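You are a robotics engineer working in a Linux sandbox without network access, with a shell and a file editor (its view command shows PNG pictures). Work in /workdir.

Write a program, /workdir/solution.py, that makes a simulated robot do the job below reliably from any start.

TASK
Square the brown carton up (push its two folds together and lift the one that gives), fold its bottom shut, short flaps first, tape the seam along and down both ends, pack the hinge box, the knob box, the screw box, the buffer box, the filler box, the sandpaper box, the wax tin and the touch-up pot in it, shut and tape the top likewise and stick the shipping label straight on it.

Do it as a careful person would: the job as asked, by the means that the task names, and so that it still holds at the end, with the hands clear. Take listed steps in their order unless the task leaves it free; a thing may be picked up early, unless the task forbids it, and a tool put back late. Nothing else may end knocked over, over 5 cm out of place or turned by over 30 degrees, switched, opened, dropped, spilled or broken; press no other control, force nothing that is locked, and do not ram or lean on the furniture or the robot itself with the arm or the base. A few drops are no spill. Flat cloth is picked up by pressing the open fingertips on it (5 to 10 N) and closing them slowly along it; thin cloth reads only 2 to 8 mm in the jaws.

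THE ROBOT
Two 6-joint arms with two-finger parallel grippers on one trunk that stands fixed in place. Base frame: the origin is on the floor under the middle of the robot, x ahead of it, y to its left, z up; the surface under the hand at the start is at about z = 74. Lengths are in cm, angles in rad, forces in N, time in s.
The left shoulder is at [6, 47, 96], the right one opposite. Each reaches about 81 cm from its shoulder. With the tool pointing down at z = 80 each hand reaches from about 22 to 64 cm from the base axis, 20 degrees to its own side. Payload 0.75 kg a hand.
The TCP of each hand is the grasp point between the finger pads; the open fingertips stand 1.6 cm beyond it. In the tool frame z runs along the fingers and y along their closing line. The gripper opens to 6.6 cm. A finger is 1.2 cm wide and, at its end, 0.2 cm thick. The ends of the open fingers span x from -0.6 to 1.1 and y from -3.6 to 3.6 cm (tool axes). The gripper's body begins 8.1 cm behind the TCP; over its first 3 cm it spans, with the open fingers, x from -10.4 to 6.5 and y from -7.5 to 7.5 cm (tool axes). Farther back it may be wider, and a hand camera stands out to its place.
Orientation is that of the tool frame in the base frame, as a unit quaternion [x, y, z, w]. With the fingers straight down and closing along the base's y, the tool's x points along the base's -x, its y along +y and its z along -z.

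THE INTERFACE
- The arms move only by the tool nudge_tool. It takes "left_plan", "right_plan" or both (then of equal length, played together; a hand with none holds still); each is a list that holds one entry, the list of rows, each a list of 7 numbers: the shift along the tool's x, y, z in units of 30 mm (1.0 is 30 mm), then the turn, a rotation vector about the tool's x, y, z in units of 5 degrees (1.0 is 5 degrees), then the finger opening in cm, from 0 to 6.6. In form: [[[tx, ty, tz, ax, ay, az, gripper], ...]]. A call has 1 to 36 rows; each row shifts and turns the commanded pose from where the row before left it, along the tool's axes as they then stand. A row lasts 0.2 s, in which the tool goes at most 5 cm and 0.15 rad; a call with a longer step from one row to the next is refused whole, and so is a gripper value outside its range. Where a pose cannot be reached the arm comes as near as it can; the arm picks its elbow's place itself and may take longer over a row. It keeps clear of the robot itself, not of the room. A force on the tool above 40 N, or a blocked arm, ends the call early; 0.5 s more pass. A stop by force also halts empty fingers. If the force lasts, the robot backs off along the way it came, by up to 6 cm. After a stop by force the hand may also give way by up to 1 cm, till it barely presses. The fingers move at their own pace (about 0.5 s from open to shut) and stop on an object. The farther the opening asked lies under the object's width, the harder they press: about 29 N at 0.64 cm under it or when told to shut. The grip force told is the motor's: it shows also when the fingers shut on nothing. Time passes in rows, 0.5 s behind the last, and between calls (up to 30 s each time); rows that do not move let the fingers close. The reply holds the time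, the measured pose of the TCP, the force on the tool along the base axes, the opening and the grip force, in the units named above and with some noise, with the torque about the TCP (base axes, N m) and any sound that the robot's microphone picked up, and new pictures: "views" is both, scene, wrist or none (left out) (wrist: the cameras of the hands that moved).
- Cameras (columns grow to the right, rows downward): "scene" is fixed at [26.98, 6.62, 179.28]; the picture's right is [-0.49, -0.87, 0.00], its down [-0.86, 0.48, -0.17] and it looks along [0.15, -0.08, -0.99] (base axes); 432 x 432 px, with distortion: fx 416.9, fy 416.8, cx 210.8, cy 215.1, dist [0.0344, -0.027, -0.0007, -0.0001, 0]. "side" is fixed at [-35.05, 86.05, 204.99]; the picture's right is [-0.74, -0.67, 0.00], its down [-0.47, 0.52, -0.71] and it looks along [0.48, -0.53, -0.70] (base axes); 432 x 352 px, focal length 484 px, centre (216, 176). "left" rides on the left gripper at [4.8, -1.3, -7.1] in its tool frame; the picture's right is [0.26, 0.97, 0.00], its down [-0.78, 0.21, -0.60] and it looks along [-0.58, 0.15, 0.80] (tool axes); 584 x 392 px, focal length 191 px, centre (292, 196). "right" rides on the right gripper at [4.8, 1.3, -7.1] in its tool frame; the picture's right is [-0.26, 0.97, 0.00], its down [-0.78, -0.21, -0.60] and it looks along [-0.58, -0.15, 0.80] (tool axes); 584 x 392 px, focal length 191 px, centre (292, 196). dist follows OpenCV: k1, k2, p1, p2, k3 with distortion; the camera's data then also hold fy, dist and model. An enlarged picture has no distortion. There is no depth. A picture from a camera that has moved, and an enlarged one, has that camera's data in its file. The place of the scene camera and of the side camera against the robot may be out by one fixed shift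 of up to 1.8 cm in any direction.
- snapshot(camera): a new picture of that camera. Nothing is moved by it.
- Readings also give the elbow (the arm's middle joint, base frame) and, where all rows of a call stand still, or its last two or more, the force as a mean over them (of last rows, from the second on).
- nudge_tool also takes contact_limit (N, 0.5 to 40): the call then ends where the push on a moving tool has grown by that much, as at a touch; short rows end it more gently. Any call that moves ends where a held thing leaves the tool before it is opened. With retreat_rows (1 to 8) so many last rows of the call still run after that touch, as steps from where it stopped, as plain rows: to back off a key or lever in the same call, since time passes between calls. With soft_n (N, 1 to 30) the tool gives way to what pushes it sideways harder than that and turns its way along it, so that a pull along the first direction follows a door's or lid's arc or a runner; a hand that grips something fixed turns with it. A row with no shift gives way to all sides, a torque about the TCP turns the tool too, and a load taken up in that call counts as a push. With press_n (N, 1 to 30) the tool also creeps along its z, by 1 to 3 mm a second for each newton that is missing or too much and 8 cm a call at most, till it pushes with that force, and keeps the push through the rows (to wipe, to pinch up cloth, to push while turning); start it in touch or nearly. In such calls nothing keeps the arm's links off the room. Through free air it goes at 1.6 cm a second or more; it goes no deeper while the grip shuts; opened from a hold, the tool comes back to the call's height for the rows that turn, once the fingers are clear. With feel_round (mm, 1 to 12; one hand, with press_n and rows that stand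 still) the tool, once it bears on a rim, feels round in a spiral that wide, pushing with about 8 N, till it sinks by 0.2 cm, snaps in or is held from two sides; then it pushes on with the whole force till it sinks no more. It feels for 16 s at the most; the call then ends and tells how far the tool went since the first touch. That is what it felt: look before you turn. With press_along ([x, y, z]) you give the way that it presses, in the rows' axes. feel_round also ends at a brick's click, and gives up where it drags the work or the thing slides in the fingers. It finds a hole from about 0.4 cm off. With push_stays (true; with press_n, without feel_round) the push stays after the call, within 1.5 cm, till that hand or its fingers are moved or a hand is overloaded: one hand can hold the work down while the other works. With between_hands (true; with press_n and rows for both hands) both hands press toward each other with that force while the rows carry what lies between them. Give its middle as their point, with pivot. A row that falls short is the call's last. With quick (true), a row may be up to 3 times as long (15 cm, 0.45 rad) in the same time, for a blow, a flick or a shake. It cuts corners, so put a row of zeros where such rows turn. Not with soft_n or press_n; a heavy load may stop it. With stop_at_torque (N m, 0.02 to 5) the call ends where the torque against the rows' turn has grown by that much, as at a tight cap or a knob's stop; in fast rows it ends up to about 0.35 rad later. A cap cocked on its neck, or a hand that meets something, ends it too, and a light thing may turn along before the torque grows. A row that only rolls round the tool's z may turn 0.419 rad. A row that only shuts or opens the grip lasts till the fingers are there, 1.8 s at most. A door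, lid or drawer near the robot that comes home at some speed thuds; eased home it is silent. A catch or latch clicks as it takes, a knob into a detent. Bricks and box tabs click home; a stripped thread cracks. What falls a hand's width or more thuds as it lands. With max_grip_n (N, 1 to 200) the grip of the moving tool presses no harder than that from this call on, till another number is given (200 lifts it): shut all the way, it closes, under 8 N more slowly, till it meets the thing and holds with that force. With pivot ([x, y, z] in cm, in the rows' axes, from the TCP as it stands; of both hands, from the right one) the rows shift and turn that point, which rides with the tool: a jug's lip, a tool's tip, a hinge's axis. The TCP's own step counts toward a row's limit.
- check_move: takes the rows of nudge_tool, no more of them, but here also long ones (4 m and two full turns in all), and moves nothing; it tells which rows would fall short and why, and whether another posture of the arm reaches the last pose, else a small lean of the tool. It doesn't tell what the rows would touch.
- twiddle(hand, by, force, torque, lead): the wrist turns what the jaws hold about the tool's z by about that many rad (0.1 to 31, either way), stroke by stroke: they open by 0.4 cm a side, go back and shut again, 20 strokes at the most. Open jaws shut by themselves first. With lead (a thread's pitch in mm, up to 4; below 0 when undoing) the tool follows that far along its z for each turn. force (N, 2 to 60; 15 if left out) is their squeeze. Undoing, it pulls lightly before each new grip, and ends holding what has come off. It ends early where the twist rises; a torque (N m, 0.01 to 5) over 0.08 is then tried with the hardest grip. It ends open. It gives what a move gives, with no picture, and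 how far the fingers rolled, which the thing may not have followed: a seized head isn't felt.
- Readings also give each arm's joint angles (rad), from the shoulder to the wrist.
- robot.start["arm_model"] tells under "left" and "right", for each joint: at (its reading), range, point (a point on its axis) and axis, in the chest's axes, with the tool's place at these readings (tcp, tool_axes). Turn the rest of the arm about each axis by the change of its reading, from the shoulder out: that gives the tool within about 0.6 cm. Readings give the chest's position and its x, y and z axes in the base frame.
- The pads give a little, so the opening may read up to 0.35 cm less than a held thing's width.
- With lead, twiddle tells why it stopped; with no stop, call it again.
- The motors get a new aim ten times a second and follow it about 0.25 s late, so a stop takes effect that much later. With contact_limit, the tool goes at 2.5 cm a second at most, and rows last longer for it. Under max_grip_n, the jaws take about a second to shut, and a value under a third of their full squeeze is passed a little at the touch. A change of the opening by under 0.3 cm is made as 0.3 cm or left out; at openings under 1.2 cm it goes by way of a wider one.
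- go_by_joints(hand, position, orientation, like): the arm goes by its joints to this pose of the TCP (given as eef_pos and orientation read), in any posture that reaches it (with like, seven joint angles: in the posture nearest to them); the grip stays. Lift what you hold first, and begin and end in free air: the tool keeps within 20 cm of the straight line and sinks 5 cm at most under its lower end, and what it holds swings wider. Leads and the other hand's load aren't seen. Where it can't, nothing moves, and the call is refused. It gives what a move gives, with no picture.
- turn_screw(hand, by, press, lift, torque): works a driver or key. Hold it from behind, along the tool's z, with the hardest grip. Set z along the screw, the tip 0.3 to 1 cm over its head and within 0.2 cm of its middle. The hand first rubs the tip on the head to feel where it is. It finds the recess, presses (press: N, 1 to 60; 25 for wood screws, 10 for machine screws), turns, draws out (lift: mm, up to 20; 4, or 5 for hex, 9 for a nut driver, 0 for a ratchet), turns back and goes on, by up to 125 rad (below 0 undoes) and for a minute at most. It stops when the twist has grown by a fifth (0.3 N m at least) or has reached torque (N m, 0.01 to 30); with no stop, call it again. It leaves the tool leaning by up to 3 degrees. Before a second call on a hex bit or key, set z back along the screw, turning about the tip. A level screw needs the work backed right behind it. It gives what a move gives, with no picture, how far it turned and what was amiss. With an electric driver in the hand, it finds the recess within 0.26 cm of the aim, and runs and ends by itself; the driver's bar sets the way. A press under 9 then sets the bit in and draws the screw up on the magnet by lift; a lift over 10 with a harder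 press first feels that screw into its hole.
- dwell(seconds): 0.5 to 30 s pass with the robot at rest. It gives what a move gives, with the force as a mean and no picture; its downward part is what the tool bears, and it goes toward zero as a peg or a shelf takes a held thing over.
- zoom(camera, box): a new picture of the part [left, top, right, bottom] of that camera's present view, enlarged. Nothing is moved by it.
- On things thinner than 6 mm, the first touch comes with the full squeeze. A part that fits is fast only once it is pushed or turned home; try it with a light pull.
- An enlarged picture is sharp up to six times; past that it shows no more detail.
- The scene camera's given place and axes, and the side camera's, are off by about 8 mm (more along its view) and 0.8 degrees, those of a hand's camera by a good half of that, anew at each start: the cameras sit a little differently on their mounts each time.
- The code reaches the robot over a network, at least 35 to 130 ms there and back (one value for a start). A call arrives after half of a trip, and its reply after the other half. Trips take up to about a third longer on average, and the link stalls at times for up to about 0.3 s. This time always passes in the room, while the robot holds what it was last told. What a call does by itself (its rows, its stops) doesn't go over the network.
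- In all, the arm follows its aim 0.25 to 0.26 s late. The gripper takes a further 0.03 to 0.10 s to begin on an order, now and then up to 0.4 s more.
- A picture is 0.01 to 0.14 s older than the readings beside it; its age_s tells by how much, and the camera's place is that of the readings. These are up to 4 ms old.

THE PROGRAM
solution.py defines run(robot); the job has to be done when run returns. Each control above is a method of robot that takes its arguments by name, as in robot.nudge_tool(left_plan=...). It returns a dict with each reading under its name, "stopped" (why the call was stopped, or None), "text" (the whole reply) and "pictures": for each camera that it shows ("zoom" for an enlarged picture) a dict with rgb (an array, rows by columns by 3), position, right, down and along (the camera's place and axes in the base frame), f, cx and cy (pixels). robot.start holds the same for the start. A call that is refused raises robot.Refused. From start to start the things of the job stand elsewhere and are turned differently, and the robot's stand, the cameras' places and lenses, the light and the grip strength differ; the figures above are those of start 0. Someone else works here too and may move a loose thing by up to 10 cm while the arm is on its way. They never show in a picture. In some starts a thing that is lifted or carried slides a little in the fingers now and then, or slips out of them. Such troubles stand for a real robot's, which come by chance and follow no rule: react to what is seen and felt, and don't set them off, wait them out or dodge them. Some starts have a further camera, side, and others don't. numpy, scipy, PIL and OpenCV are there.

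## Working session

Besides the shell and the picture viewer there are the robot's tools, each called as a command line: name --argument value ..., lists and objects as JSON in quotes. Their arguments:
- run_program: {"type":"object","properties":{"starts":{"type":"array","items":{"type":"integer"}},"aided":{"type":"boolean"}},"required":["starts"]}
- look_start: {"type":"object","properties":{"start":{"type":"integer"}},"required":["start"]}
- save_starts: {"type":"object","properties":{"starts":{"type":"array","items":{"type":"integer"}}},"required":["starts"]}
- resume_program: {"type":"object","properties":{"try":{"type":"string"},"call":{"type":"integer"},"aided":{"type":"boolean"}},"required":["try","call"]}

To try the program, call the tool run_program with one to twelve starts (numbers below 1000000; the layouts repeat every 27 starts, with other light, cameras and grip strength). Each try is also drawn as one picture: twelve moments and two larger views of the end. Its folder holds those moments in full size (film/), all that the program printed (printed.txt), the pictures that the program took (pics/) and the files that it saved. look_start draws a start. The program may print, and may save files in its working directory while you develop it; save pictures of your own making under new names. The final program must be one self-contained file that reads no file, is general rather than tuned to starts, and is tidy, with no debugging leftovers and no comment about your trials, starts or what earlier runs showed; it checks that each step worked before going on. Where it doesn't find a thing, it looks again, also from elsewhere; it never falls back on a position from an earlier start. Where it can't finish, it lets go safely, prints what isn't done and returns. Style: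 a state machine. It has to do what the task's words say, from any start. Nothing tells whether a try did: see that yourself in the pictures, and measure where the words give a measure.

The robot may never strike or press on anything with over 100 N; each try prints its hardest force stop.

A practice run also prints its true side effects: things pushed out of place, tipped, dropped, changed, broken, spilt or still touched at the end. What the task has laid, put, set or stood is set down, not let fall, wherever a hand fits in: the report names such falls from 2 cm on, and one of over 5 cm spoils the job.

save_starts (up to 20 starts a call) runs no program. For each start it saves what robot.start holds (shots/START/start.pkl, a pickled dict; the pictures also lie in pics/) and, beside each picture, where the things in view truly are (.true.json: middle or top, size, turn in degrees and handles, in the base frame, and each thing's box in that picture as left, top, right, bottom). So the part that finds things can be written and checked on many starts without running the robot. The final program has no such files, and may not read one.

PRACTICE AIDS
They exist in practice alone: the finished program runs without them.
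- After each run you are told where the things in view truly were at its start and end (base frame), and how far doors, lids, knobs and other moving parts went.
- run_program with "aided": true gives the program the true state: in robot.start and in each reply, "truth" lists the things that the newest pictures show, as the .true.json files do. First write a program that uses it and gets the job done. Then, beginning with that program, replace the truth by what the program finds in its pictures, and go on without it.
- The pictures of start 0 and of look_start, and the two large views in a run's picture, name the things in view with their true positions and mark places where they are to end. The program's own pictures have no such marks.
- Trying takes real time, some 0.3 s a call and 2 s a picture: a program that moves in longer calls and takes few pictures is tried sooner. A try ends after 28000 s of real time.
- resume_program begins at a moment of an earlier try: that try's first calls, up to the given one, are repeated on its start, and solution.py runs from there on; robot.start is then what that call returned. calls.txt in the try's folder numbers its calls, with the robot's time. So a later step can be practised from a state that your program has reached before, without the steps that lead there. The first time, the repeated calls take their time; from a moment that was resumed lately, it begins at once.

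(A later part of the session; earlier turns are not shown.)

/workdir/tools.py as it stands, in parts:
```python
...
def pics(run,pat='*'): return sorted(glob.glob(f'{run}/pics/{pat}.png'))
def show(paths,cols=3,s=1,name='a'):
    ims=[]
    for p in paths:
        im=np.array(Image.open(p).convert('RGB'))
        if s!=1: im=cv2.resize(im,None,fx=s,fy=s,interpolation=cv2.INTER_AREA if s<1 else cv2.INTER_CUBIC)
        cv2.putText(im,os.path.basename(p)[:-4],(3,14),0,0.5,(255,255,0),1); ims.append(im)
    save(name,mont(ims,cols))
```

View /workdir/runs/092_start131/film.png

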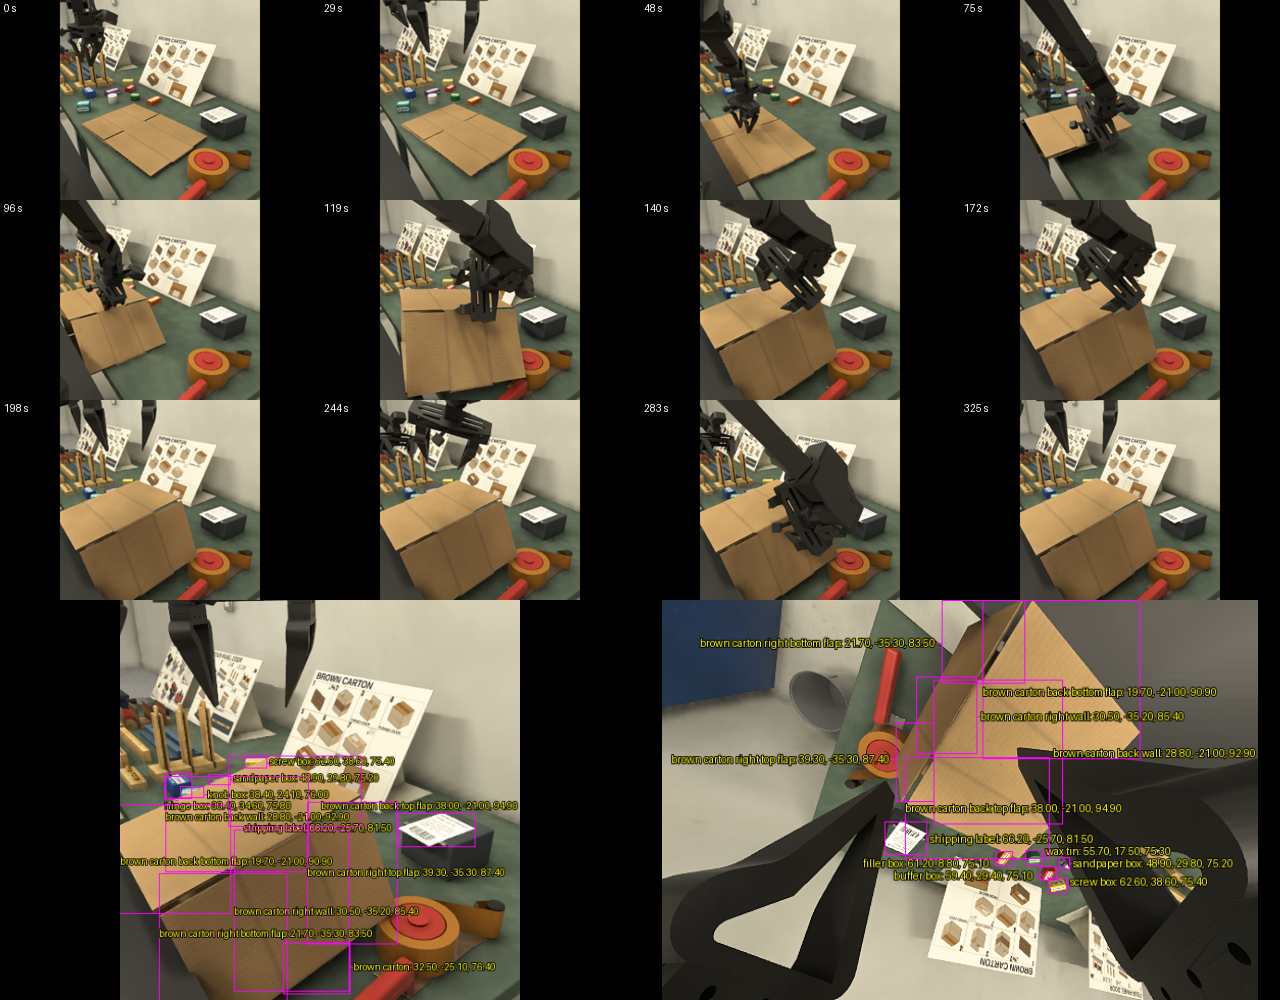

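```bash
cd /workdir && ls runs/092_start131/pics/*.png | sed -n 23,36p | xargs -n1 basename | tr '\n' ' '; python - <<'E'
from tools import *
P=pics('runs/092_start131'); P=[p for p in P if 25<int(os.path.basename(p)[:3])<70]
print([os.path.basename(p) for p in P])
show(P[2:8]+['runs/092_start131/film/04_96s.png','runs/092_start131/film/05_119s.png'],3,0.72)
E
grep -n -A75 "^class Squaring" src/d_plan.py | cut -c1-200
```

```text
029_left.png 030_right.png 057_left.png 059_left.png 061_right.png 064_right.png 066_left.png 068_left.png 071_right.png 073_scene.png 080_left.png 082_left.png 084_right.png 086_right.png ['029_left.png', '030_right.png', '057_left.png', '059_left.png', '061_right.png', '064_right.png', '066_left.png', '068_left.png']
158:class Squaring:
159-    """The left fingers stop fold A while the right ones lead fold C up and over, so far that the carton springs
160-    back to square; on the way it is pushed `shift` to the right. A flat carton only gives if the tips of the shut
161-    fingers squeeze it right on its two crease lines. One that gapes is met at the angle `start`."""
162-
163-    STOPPED, LAST = 92, 137
164-    CREASES = {LEFT: 0.25, RIGHT: 0.9}
165-
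166-    def __init__(self, blank, start, shift, x=0.0):
167-        self.blank, self.start, self.shift, self.x = blank, start, shift, x
168-        self.stop_style, self.lead_style = (27, 27, 0), (-25 if start else 22, 0)
169-        self.heights, self.squeeze = dict(self.CREASES), 0.8 if start else 1.65
170-        self.reached = self.lower = 0
171-
172-    def frame(self, angle):
173-        return self.blank @ Pose((0, -self.shift * ramp(max(angle, self.reached), max(self.start, 56), self.STOPPED), 0))
174-
175-    def carton(self, angle, reached=0):
176-        frame = self.frame(max(angle, reached))
177-        return Carton(LYING, *(frame @ vec(0, -2 * WIDE * cosd(angle), 0))[:2], heading(frame.R[:, 0]), 90 - angle)
178-
179-    def press(self, angle):
180-        """How far each hand aims into the carton."""
181-        more = 0 if self.start else (self.squeeze - 1.65) / 2
182-        return np.interp(angle, (12, 30, 50), (self.squeeze, 0.8 + more, 0.4 + more / 2))
183-
184-    def stop(self, angle, out=None):
185-        least, most, pitch = self.stop_style
186-        R = ry(-pitch * ramp(angle, 20, 60)) @ rx(-np.clip(angle - 43, least, most)) @ DOWN
187-        _, y, z = (tip_at((0, 0, 0), R) @ hull(0)).T
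188-        inside = (-y - z / np.tan(np.radians(max(angle, 20))))[z < 2 * WIDE * sind(max(angle, 20))].max()
189-        rise = 1.1 * ramp(angle, 42, 56)
190-        out = max(inside, 0.2) + (-self.press(angle) if out is None else out) - rise * cosd(angle) / sind(max(angle, 20))
191-        height = self.heights[LEFT] - 0.3 * ramp(angle, 15, 40) + rise
192-        return self.frame(angle) @ tip_at((self.x, FOLD_A + out, height), R)
193-
194-    def lead(self, angle, out=None):
195-        """The fingertips in the crease of fold C or, if the carton gapes, the fingers' slanting side against it."""
196-        tilt, pitch = self.lead_style
197-        along = vec(0, -cosd(angle), sind(angle))
198-        ridge = vec(self.x, HINGE_B, 0.3) + 17.1 * along
199-        ridge += unit(vec(self.x, FOLD_A, 0.3) - ridge) * (self.press(angle) if out is None else -out)
200-        if self.start:
201-            tilt, touch = np.interp(angle, (15, 45, 92), (10, 0, tilt)), vec(0.25, 0.95, -0.4)
202-            ridge -= along * (np.interp(angle, (45, 85, 105, 135), (0, 0.9, 0.9, 0.2)) + self.lower * ramp(angle, 135, 105))
203-        else:
204-            tilt, touch = np.interp(angle, (30, 90, 150), (tilt, 24, 18)), TIP * EZ
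205-            ridge += vec(0, -0.2, np.interp(angle, (0, 6), (self.heights[RIGHT] - 0.3, 0)))
206-            ridge -= along * np.interp(angle, (8, 40, 85, 105, 135), (0, 0.4, 0.9, 0.9, 0.2))
207-        return self.frame(angle) @ Pose(ridge, ry(-pitch * ramp(angle, 30, 90)) @ rx(tilt) @ DOWN) @ Pose(-touch)
208-
209-    def angles(self, last, step):
210-        return np.linspace(self.start, last, int((last - self.start) / step) + 2)
211-
212-    def stop_way(self):
213-        beside = self.stop(self.start, 1.3) + -self.CREASES[LEFT] * EZ
214-        return [beside + 7 * EZ, beside, *map(self.stop, self.angles(self.STOPPED, 16))]
215-
216-    def lead_way(self):
217-        beside = self.lead(self.start, 2.2) if self.start else self.lead(0, 1.3) + -self.CREASES[RIGHT] * EZ
218-        return [beside + 7 * EZ, beside, *map(self.lead, self.angles(self.LAST, 20))]
219-
220-    def sweep(self):
221-        angles = self.angles(self.LAST + 3, 10)
222-        return np.vstack([self.carton(max(a, 3)).points() for a in angles] + [self.carton(60, self.LAST).points()])
223-
224-    def room(self):
225-        """The points near the bench that the carton and the hands pass through."""
226-        hands = [pose @ hull(0) for pose in self.stop_way()[1::2]] + [self.lead_way()[1] @ hull(0)]
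227-        points = np.vstack([self.sweep(), *hands])
228-        return points[points[:, 2] < TABLE + 9]
229-
230-    def choose_styles(self, obstacles):
231-        def left(*style):
232-            self.stop_style = style
233-            return rate(LEFT, self.stop_way(), 0, obstacles, enough=1.2) + (style[0] + style[1]) / 200 - style[2] / 100
```

View /workdir/v/a.png

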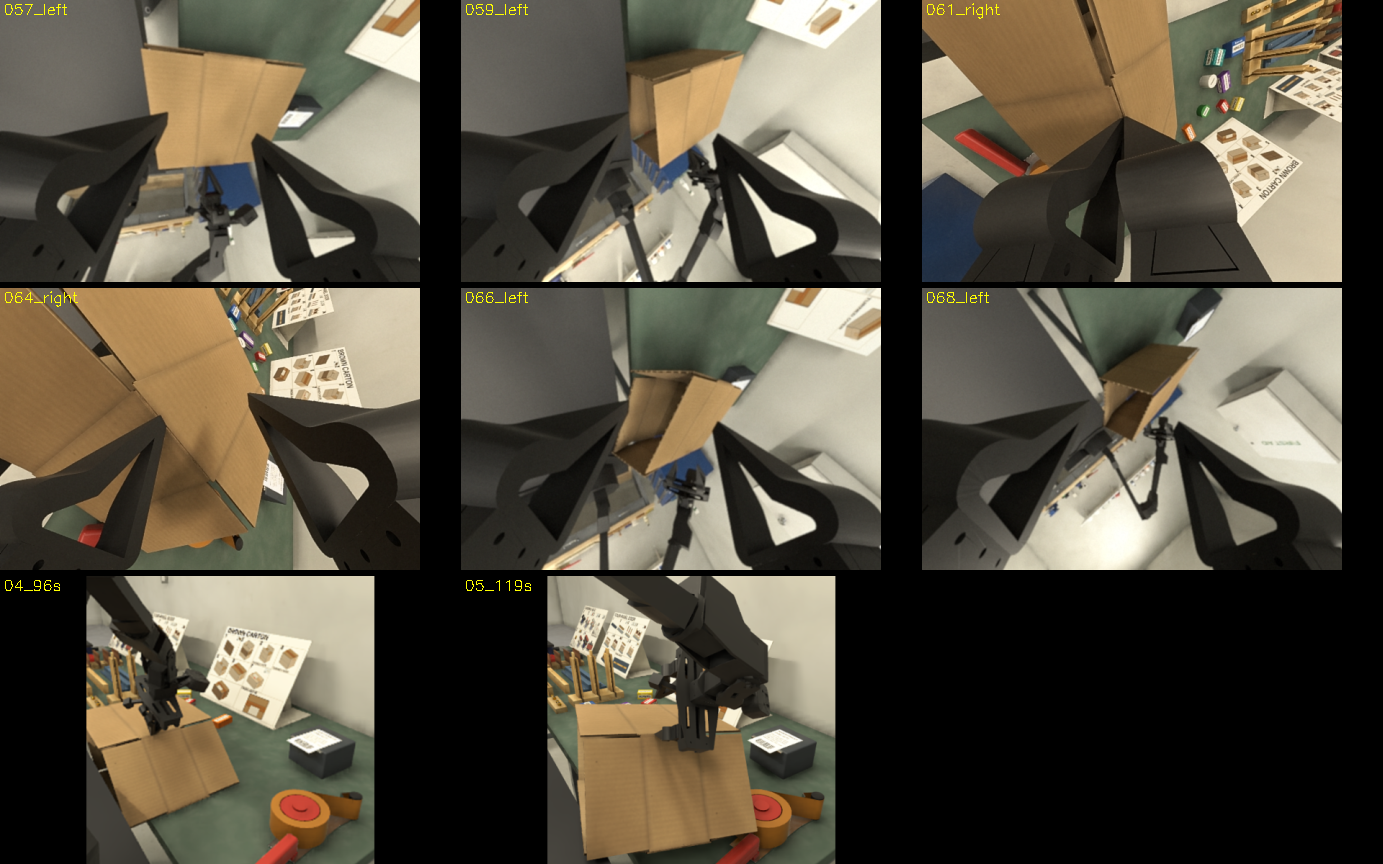

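```bash
cd /workdir && grep -E "STOWED|CARTON (pack|fold)" runs/092_start108/log.txt | tail -22 | cut -c1-200 | head -14; awk '/STOWED/{n++} n==8' runs/092_start108/log.txt | cut -c1-200 | grep -v "measure_carton\|PLAN" | head -26; echo ==== 123; awk '/STATE pack/{n++} n>=8&&n<=9' runs/092_start123/log.txt | cut -c1-200 | head -40
```

```text
  CARTON fold_short bottom up 4 m0.88 [35. -9.1 53. ] err [-0.2 -0. -0. ] yaw -1 tilt 90 wall [87.6]/88 flaps [112.6, 112.3, -1.4, -1.4] / [110. 111. -2. -4.] 0.3s
  CARTON fold_long bottom up 4 m0.82 [35. -8.6 52.6] err [-0.2 -0. -0. ] yaw -0 tilt 90 wall [87.7]/88 flaps [105.5, 105.5, 53.4, 53.4] / [88. 88. 54. 54.] 0.1s
  CARTON pack upright 4 m0.85 [31.9 -5.1 5.8] err [-0.5 -0.4 -0. ] yaw -0 tilt 90 wall [87.7]/90 flaps [0.0, -0.0, 0.8, 0.1] / [0. -2. 2. -2.] 0.2s
  STOWED filler box [3.5 7.6 0.6] true (array([3.7, 8. , 2.2]), np.float64(-2.0), 5)
  STOWED sandpaper box [4.18 -7.4 0.6 ] true (array([4.1, -7.2, 2.5]), np.float64(-10.0), 6)
  STOWED buffer box [-3.58 8.45 0.6 ] true (array([-3.3, 8.3, 1.9]), np.float64(1.0), 2)
  STOWED wax tin [-3.68 -9.95 0.6 ] true (array([-3.2, -9.4, 2.2]), np.float64(-40.0), 2)
  STOWED hinge box [3.88 0.07 0.6 ] true (array([4. , 0.1, 2.2]), np.float64(0.0), 0)
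  STOWED knob box [-3.47 2.21 0.6 ] true (array([-3.3, 2.1, 2.6]), np.float64(89.0), 6)
  CARTON pack upright 4 m0.70 [32.2 -3.6 4.6] err [-0.4 -0.1 -0. ] yaw -0 tilt 90 wall [87.7]/90 flaps [0.0, -0.0, -1.1, 0.1] / [-4. 2. -2. -2.] 0.1s
  STOWED touch-up pot [-3.89 -2.12 0.6 ] true (array([-3.6, -2. , 2.4]), np.float64(-42.0), 0)
  STOWED screw box [3.43 0.07 4.2 ] true (array([3.7, 0. , 5.3]), np.float64(-3.0), 0)
  CARTON pack upright 4 m0.72 [32.2 -4. 4.6] err [-0.4 -0.5 -0. ] yaw -0 tilt 90 wall [87.7]/90 flaps [0.0, -0.0, -1.1, 0.1] / [1. -4. -1. -2.] 0.1s
  CARTON fold_short upright 4 m0.81 [35.6 -8.6 55.6] err [-0.3 -0.5 -0. ] yaw 1 tilt 90 wall [87.8]/90 flaps [85.8, 76.6, -1.1, 0.1] / [86. 83. 0. -1.] 0.3s
  STOWED screw box [3.43 0.07 4.2 ] true (array([3.7, 0. , 5.3]), np.float64(-3.0), 0)
STATE pack 384 t 748
  CARTON pack upright 4 m0.72 [32.2 -4. 4.6] err [-0.4 -0.5 -0. ] yaw -0 tilt 90 wall [87.7]/90 flaps [0.0, -0.0, -1.1, 0.1] / [1. -4. -1. -2.] 0.1s
STATE fold_short 392 t 756
393 761 fold_short:2062 l [28.3 14.2 99.4] e[0. 0.1 0.2] F[-5 5 -3] g6.6
394 764 fold_short:2062 r [36.2 -22. 99.3] e[-0.1 0.1 0.1] F[-4 -4 -2] g6.6
395 765 fold_short:2063 l [28.2 13.5 90.3] e[-0.2 -0.1 0.1] F[1 0 2] g6.6 r [36.3 -21.7 90.3] e[0.1 -0.1 0.1] F[1 2 3] g6.6
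396 771 fold_short:2064 l [28.9 6.7 81. ] e[0.1 -0.7 0.8] F[2 -5 14] g6.6 r [35.8 -15.2 80.4] e[0.1 0.3 0.2] F[1 3 7] g6.6
397 772 fold_short:2068 l [28.9 6.3 81. ] e[0.1 -1.2 1.1] F[2 -8 12] g4.6 r [35.4 -14.7 80.3] e[-0.3 0.8 0.4] F[-2 5 8] g4.6
398 773 fold_short:2069 l [28.9 6.1 81. ] e[0.1 -1.4 1.1] F[5 -14 12] g4.2 r [35.3 -14.3 80.4] e[-0.4 1.2 0.5] F[-4 11 15] g3.1
399 778 fold_short:2074 l [25.7 -4.8 81. ] e[1.5 -0.3 1.1] F[4 5 6] g4.2 r [45.7 -12.7 80.4] e[-0.7 0.8 0.5] F[-16 -6 9] g3.1
401 796 fold_short:2076 l [25.9 -5. 81.1] e[1.7 -0.5 1.2] F[0 1 1] g5.0 r [46.3 -13. 80.3] e[-0.2 0.6 0.4] F[-3 0 3] g5.0
402 798 fold_short:2077 l [21.7 -2.9 95. ] e[0. -0.1 0.1] F[0 1 -4] g5.0 r [48.8 -15.2 95.2] e[-0.2 0. 0.3] F[0 0 -5] g5.0
  CARTON fold_short upright 4 m0.81 [35.6 -8.6 55.6] err [-0.3 -0.5 -0. ] yaw 1 tilt 90 wall [87.8]/90 flaps [85.8, 76.6, -1.1, 0.1] / [86. 83. 0. -1.] 0.3s
STATE fold_long 410 t 808
411 811 fold_long:2087 l [31.7 8.7 95.7] e[-0.1 -0.1 -0. ] F[7 -4 -1] g6.6
412 814 fold_long:2087 r [32.9 -21.6 95.8] e[0.1 -0.2 0. ] F[6 4 1] g6.6
413 816 fold_long:2088 l [38.4 2.3 90.8] e[0.1 -0.2 0. ] F[-5 4 1] g6.6 r [26.3 -15.1 90.7] e[0.1 0. -0.1] F[0 0 4] g6.6
414 819 fold_long:2089 l [41.9 1.9 87.3] e[0. 0. 0.] F[2 2 -2] g6.6 r [29.4 -10.5 86.5] e[0. 0. 0.] F[0 0 -2] g6.6 stopped in row 13 (left hand): the arm was blocked (hand on something outside); the c
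  NOTE 414 fold_long:2089 stopped in row 13 (left hand): the arm was blocked (hand on something outside); the commanded pose is now the measured one
TROUBLE fold_long 414 stopped in row 13 (left hand): the arm was blocked (hand on something outside); the commanded pose is now the measured one [2089, 1553]
STATE recover 415 t 819
416 820 unhand:2373 l [42. 1.9 87.4] e[0. -0. 0.1] F[2 2 -1] g6.6 r [29.4 -10.6 86.5] e[-0. -0.1 -0.1] F[0 -1 -1] g6.6
417 822 draw_back:1586 l [43.3 4.6 93.4] e[-0.3 -0.3 1.3] F[0 -1 -4] g6.6
418 823 draw_back:1586 r [29.6 -10.5 93.1] e[0.2 0.1 0.6] F[0 0 -6] g6.6
419 824 draw_back:1586 r [29.7 -10.3 99.7] e[0.1 0.1 0.5] F[0 1 -5] g6.6
==== 123
STATE pack 335 t 692
  PLAN pick_options buffer box [43. 32.] 17 0.3s
  PLAN plan_packing buffer box -5.96 ('left', -6, 0, 0) (1, 15, -8) at [-3.5 8.4 0.6] best pick 2.00 0.9s
  PLAN pick_options screw box [67. 12.] 0 0.3s
  PLAN plan_packing screw box -inf None None at [-3.5 8.2 0.6] best pick -9.00 0.0s
  PLAN pick_options screw box [67. 12.] 0 0.3s
  PLAN plan_setting_aside screw box -inf None [67. 12.] -> None 0.3s
  PLAN plan_dragging screw box 2.92 left [59.01 17.1 76.89] 0.2s
336 698 drag:1844 l [66.6 12.4 81.2] e[0.1 0.3 -0.7] F[-9 3 3] g2.0
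337 699 settle:386 l [66.9 12.4 81.8] e[0.3 0.4 -0.1] F[10 -4 -5] g2.0
338 700 settle:386 l [66.4 12. 81.8] e[-0.2 0. -0.1] F[8 -2 -3] g2.0
  SEE screw box True m0.99 moved 0.1 err [0.3 -0. ] -1
340 705 drag:1849 l [59.5 16.3 77.5] e[-0.2 0.3 -0.4] F[7 -2 -6] g2.0
341 706 drag:1851 l [59.6 16.3 81.6] e[-0.1 0.4 -0.2] F[7 -2 -5] g2.0
  SEARCH screw box True [59.72 15.96] -> [66.88 11.75] [0.6 -0.2] 1
  SEE screw box True m1.00 moved 0.0 err [0.6 -0.2] 1
STATE pack 342 t 706
  PLAN pick_options buffer box [43. 32.] 17 0.3s
  PLAN plan_packing buffer box -5.96 ('left', -6, 0, 0) (1, 15, -8) at [-3.5 8.4 0.6] best pick 2.00 0.9s
  PLAN pick_options screw box [67. 12.] 0 0.3s
  PLAN plan_packing screw box -inf None None at [-3.5 8.2 0.6] best pick -9.00 0.0s
  PLAN pick_options screw box [67. 12.] 0 0.3s
  PLAN plan_setting_aside screw box -inf None [67. 12.] -> None 0.3s
  PLAN plan_dragging screw box 2.80 left [59.32 16.85 76.89] 0.2s
343 710 drag:1844 l [66.7 12.1 81.4] e[-0.1 0.4 -0.4] F[-9 3 3] g2.0
344 711 settle:386 l [66.9 11.6 81.8] e[0.1 -0.1 -0.1] F[-9 3 2] g2.0
  SEE screw box True m1.00 moved 0.5 err [0.2 0. ] -1
346 716 drag:1849 l [59.5 16.2 77.6] e[-0.1 0.2 -0.3] F[6 -2 -4] g2.0
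347 717 drag:1851 l [59.3 16.3 81.4] e[-0.2 0.3 -0.5] F[2 -1 -4] g2.0
  SEARCH screw box True [59.56 16.02] -> [66.88 11.75] [0.6 -0.2] 1
  SEE screw box True m1.00 moved 0.0 err [0.6 -0.2] 1
```

View /workdir/runs/092_start108/film.png

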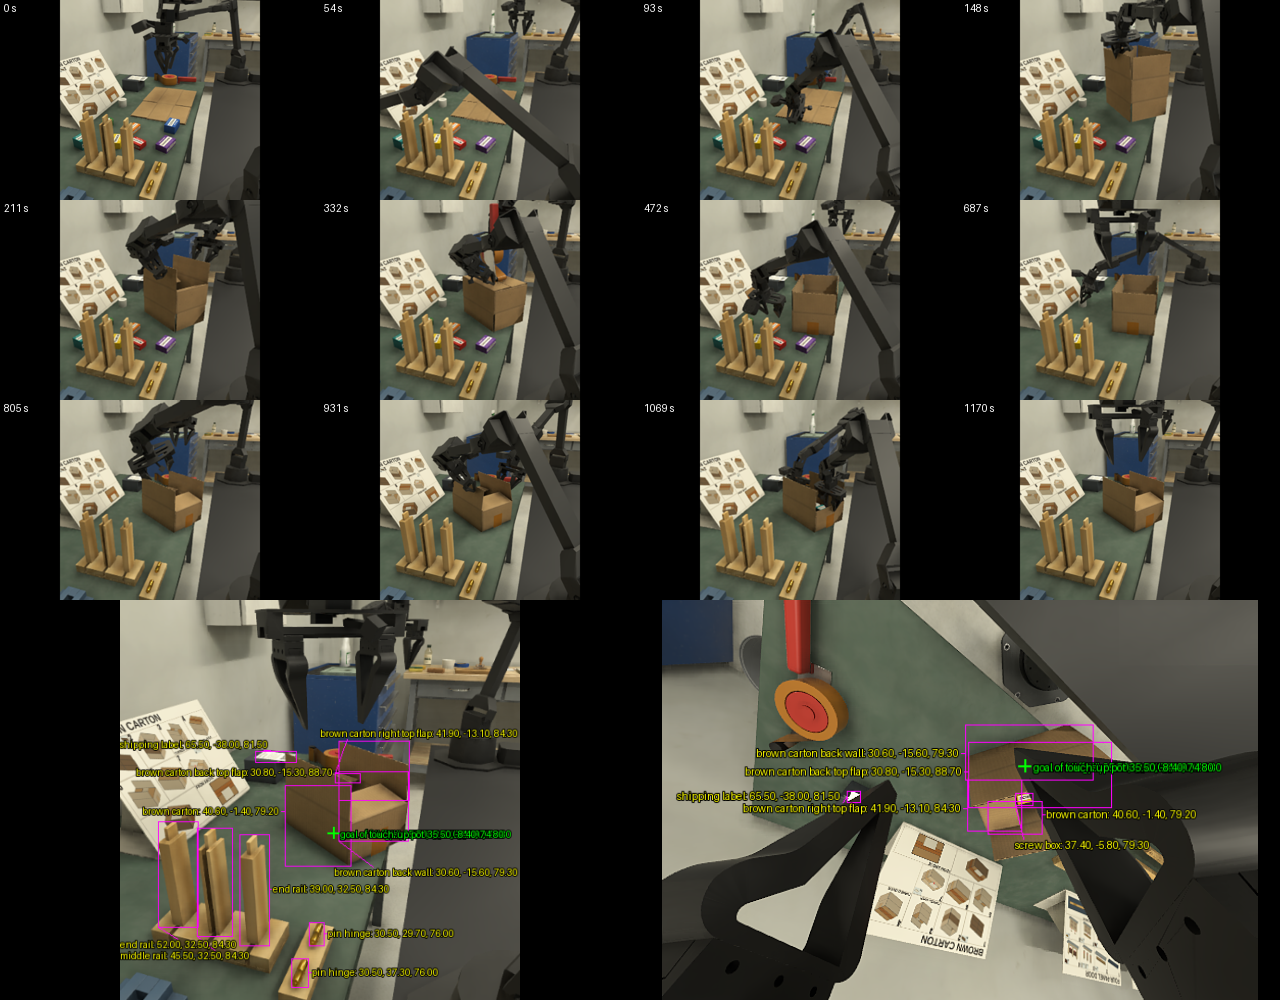

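```bash
cd /workdir && for r in runs/08[6-9]_* runs/092_*; do awk -v r=$r '/STATE pack/{p=1} p&&/fold_short:20(68|69|74)|fold_short.* g(0|1|2|3|4)\./{x=$0} p&&/CARTON fold_short/{print r, $0; print "     ", x} p&&/CARTON fold_long/{print "     L", $0}' $r/log.txt; done | sed 's/err \[[^]]*\] yaw [-0-9]* tilt 90//; s/runs\///' | cut -c1-175 | head -60; grep -n -A22 "^SHORT_ARC\|^def short_pusher" src/d_plan.py | cut -c1-200 | head -60
```

```text
088_start29   CARTON fold_short upright 4 m0.81 [36.3 -8.5 55.2]  wall [87.8]/90 flaps [85.0, 85.8, 0.2, 0.2] / [89. 83. 0. -1.] 0.3s
      606 1087 fold_short:2029 l [25.9 -4.4 80.3] e[1.7 0.1 0.4] F[-1 12 6] g3.0 r [46.3 -13. 80.4] e[-0.2 0.6 0.5] F[-12 -6 9] g3.3
     L   CARTON fold_long upright 4 m0.89 [36.6 -8.1 54.1]  wall [89.2]/90 flaps [88.0, 88.0, 53.1, 53.0] / [88. 88. 54. 54.] 0.1s
089_start30   CARTON fold_short upright 4 m0.82 [35.4 -8.5 55.2]  wall [87.7]/90 flaps [87.7, 85.8, 0.2, 0.2] / [86. 83. 1. 0.] 0.3s
      472 929 fold_short:2038 l [25.4 -4.3 80.3] e[1.2 0.2 0.4] F[1 8 6] g3.1 r [45.8 -12.5 80.4] e[-0.6 1. 0.5] F[-13 -4 5] g2.8
     L   CARTON fold_long upright 4 m0.90 [35.7 -8.5 54.5]  wall [88.7]/90 flaps [88.5, 88.5, 53.1, 53.0] / [88. 88. 54. 54.] 0.1s
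089_start38   CARTON fold_short upright 4 m0.82 [35.8 -8.8 55.2]  wall [87.7]/90 flaps [85.0, 87.7, -0.2, 0.3] / [85. 80. 1. -2.] 0.2s
      523 955 fold_short:2038 l [25.3 -4.5 80.5] e[1.1 0. 0.6] F[1 8 4] g2.7 r [45.8 -12.7 80.4] e[-0.7 0.8 0.5] F[-14 -3 9] g3.4
     L   CARTON fold_long upright 4 m0.89 [35.9 -8.4 54.5]  wall [89.1]/90 flaps [88.1, 88.1, 53.1, 53.1] / [88. 88. 53. 54.] 0.1s
089_start43   CARTON fold_short upright 4 m0.80 [36.6 -8. 55.6]  wall [88.0]/90 flaps [65.0, 86.2, 0.5, 0.2] / [85. 84. 0. -1.] 0.3s
      519 956 fold_short:2038 l [26.5 -4.1 80.7] e[1.9 0.4 0.8] F[2 13 8] g3.0 r [46.4 -11.3 82.7] e[-0.6 2.2 2.8] F[-20 -6 23] g4.8
089_start43   CARTON fold_short upright 4 m0.78 [36.8 -8.2 56.4]  wall [88.1]/90 flaps [65.1, 86.3, 1.2, 1.3] / [85. 85. 2. 1.] 0.3s
      557 1044 fold_short:2038 l [25.7 -4.9 82.5] e[1. -0.4 2.6] F[2 13 7] g2.2 r [47.3 -11.8 83.6] e[0.3 1.6 3.7] F[6 12 15] g2.6
089_start43   CARTON fold_short upright 4 m0.80 [34.8 -7.9 57.1]  wall [88.2]/90 flaps [65.0, 86.3, 1.2, 1.2] / [86. 86. 2. -1.] 0.3s
      596 1146 fold_short:2040 l [25.5 -5.2 82.1] e[0.8 -0.7 2.2] F[-1 2 4] g5.0 r [48.9 -13. 84.5] e[1.8 0.4 4.5] F[6 -3 12] g4.9
089_start49   CARTON fold_short upright 4 m0.83 [35.8 -8.5 54.1]  wall [87.8]/90 flaps [85.8, 76.6, 0.2, 0.3] / [85. 84. 2. 0.] 0.2s
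      706 1272 fold_short:2038 l [26.4 -4.5 80.9] e[1.7 -0. 1. ] F[2 8 10] g4.1 r [46.4 -12.4 80.6] e[-0.6 1.1 0.7] F[-14 -4 6] g2.9
092_start108   CARTON fold_short upright 4 m0.81 [35.6 -8.6 55.6]  wall [87.8]/90 flaps [85.8, 76.6, -1.1, 0.1] / [86. 83. 0. -1.] 0.3s
      399 778 fold_short:2074 l [25.7 -4.8 81. ] e[1.5 -0.3 1.1] F[4 5 6] g4.2 r [45.7 -12.7 80.4] e[-0.7 0.8 0.5] F[-16 -6 9] g3.1
092_start108   CARTON fold_short upright 4 m0.82 [35.3 -9.1 56.4]  wall [88.7]/90 flaps [85.8, 76.6, 3.7, 1.3] / [86. 82. 5. 0.] 0.2s
      436 859 fold_short:2074 l [25.3 -4.8 81.8] e[1.1 -0.3 1.9] F[1 9 3] g3.3 r [45.9 -12.4 80.4] e[-0.5 1.1 0.5] F[7 9 -2] g3.1
092_start108   CARTON fold_short upright 4 m0.82 [35.2 -8.6 54.9]  wall [89.1]/90 flaps [85.8, 76.6, 4.3, 1.3] / [86. 85. 5. 1.] 0.4s
      492 972 fold_short:2074 l [25.6 -4.7 80.9] e[1.5 -0.2 1. ] F[9 -8 -3] g4.5 r [45.8 -12.3 80.5] e[-0.7 1.2 0.6] F[3 9 -3] g3.0
092_start108   CARTON fold_short upright 4 m0.83 [35.3 -8.5 55.2]  wall [89.1]/90 flaps [85.8, 76.6, 4.3, 1.3] / [86. 82. 4. 2.] 0.3s
      529 1054 fold_short:2074 l [25.5 -4.7 81. ] e[1.4 -0.2 1.1] F[3 5 4] g4.5 r [45.7 -12.2 80.4] e[-0.8 1.3 0.5] F[6 11 -1] g3.1
092_start108   CARTON fold_short upright 4 m0.83 [35.3 -8.8 54.9]  wall [89.3]/90 flaps [85.8, 76.6, 4.3, 1.3] / [84. 80. 5. 1.] 0.3s
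      566 1134 fold_short:2074 l [26.1 -4.4 80.8] e[1.9 0.1 0.9] F[11 -10 2] g4.6 r [45.9 -12.3 80.4] e[-0.6 1.2 0.5] F[3 9 -2] g3.1
092_start114   CARTON fold_short upright 4 m0.81 [38.7 -8.4 52.6]  wall [88.2]/90 flaps [87.7, 83.6, -0.0, 0.3] / [85. 82. 1. 1.] 0.3s
      559 1087 fold_short:2074 l [28.6 -4.4 80.8] e[1.5 0.1 0.9] F[-1 9 12] g2.9 r [49. -12.7 80.5] e[-0.5 0.8 0.6] F[-11 -3 5] g2.7
     L   CARTON fold_long upright 4 m0.92 [38.7 -8.4 53.4]  wall [88.8]/90 flaps [88.4, 88.3, 53.1, 52.6] / [88. 88. 54. 54.] 0.1s
092_start128   CARTON fold_short upright 4 m0.82 [35.9 -8.2 56. ]  wall [87.8]/90 flaps [85.7, 87.6, -1.1, 0.2] / [85. 84. -2. 0.] 0.3s
      404 811 fold_short:2074 l [25.7 -4.2 80.3] e[1.5 0.3 0.4] F[2 9 5] g3.0 r [45.8 -12.6 80.5] e[-0.7 0.9 0.6] F[-15 -5 8] g3.0
     L   CARTON fold_long upright 4 m0.89 [35.7 -8. 55.6]  wall [88.8]/90 flaps [88.4, 88.4, 52.9, 53.1] / [88. 88. 53. 55.] 0.1s
092_start133   CARTON fold_short upright 4 m0.78 [35.8 -8. 53.8]  wall [87.8]/90 flaps [85.0, 83.6, -0.0, 0.2] / [38. 85. -2. 1.] 0.3s
      372 713 fold_short:2074 l [25.6 -4.4 80.7] e[1.5 0.1 0.8] F[-1 12 12] g3.4 r [46.1 -12.5 80.6] e[-0.4 1. 0.7] F[-12 -6 8] g3.0
092_start133   CARTON fold_short upright 4 m0.77 [35.2 -8.9 53.8]  wall [87.8]/90 flaps [85.0, 83.7, -0.0, 0.2] / [84. 84. -2. 0.] 0.2s
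      390 761 fold_short:2074 l [25.6 -4.2 80.2] e[1.4 0.3 0.3] F[0 9 4] g3.7 r [45.9 -12.2 80.4] e[-0.6 1.3 0.5] F[3 10 -2] g3.2
     L   CARTON fold_long upright 4 m0.89 [35.4 -8.8 53.4]  wall [89.4]/90 flaps [87.8, 87.9, 51.0, 53.1] / [88. 88. 52. 54.] 0.1s
319:SHORT_ARC = [(6 * sind(a) - 0.3 * cosd(a), 6 * cosd(a) + 0.2 * sind(a)) for a in range(0, 61, 10)] + \
320-            [(5.3, 2), (5.3, 1), (5.2, 0), (4.8, -1), (4.3, -2.5), (3.6, -4)]
321-
322-
323:def short_pusher(carton, hand, inward, up, gap=6.4, squared=0.0):
324-    """The inner fingertip so far in from this hand's short flap's hinge; the outer finger straddles the wall."""
325-    side = SIDE[hand]
326-    hinge = Pose((WIDE, -side * LONG, 0), rz(-carton.shear * (1 - squared))) @ Pose((-WIDE, 0, 0), rz(90 - 90 * side))
327-    return carton.top @ hinge @ tip_at((2.5, inward - gap / 2, up), ry(-15) @ DOWN)
328-
329-
330-def long_pusher(top, hand, angle, out=0.0, radius=6.3, shift=(0, 0, 0)):
331-    """The open fingertips on this hand's long flap."""
332-    side = -SIDE[hand]
333-    flap = flap_pose(top @ Pose(4 * EY), 0, side, angle)
334-    tilt, twist = (45, np.interp(angle, (0, 80), (-28, 0))) if hand == LEFT else (33, 0)
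335-    R = turn(flap.R[:, 0], twist) @ top.R @ rz(90 + 90 * side) @ ry(-tilt) @ DOWN
336-    return tip_at(flap @ vec(0.5 + out, 0, radius) + top.R @ shift, R)
337-
338-
339-def seam_holder(top, up):
340-    """The open left hand, a finger on each long flap."""
341-    return top @ tip_at((0, 7, up), end_tool(LEFT, 35))
342-
343-
344-GUN_GRIP = Pose((-4.1, -1.7, GUN_HIGH - 0.55), DOWN @ rz(180))
345-GUN_HANGING = Pose((-5.1, -1.7, -1.35), axes((0.735, 0, -0.68), EX))
```

```bash
cd /workdir; wc -l src/*.py; cat x.py; cat mk.sh; nproc
```

```text
   393 src/a_base.py
   147 src/b_shapes.py
   433 src/c_vision.py
   547 src/d_plan.py
   228 src/dev.py
   900 src/e_job.py
    38 src/kin.py
    31 src/x0.py
  2717 total
TRUE_ROLLER=True
STOP_AT=None
CUT=1500
PATIENCE=6
#!/bin/bash
cat src/[a-e]_*.py src/dev.py "$@" > solution.py; python3 -m py_compile solution.py
2
```

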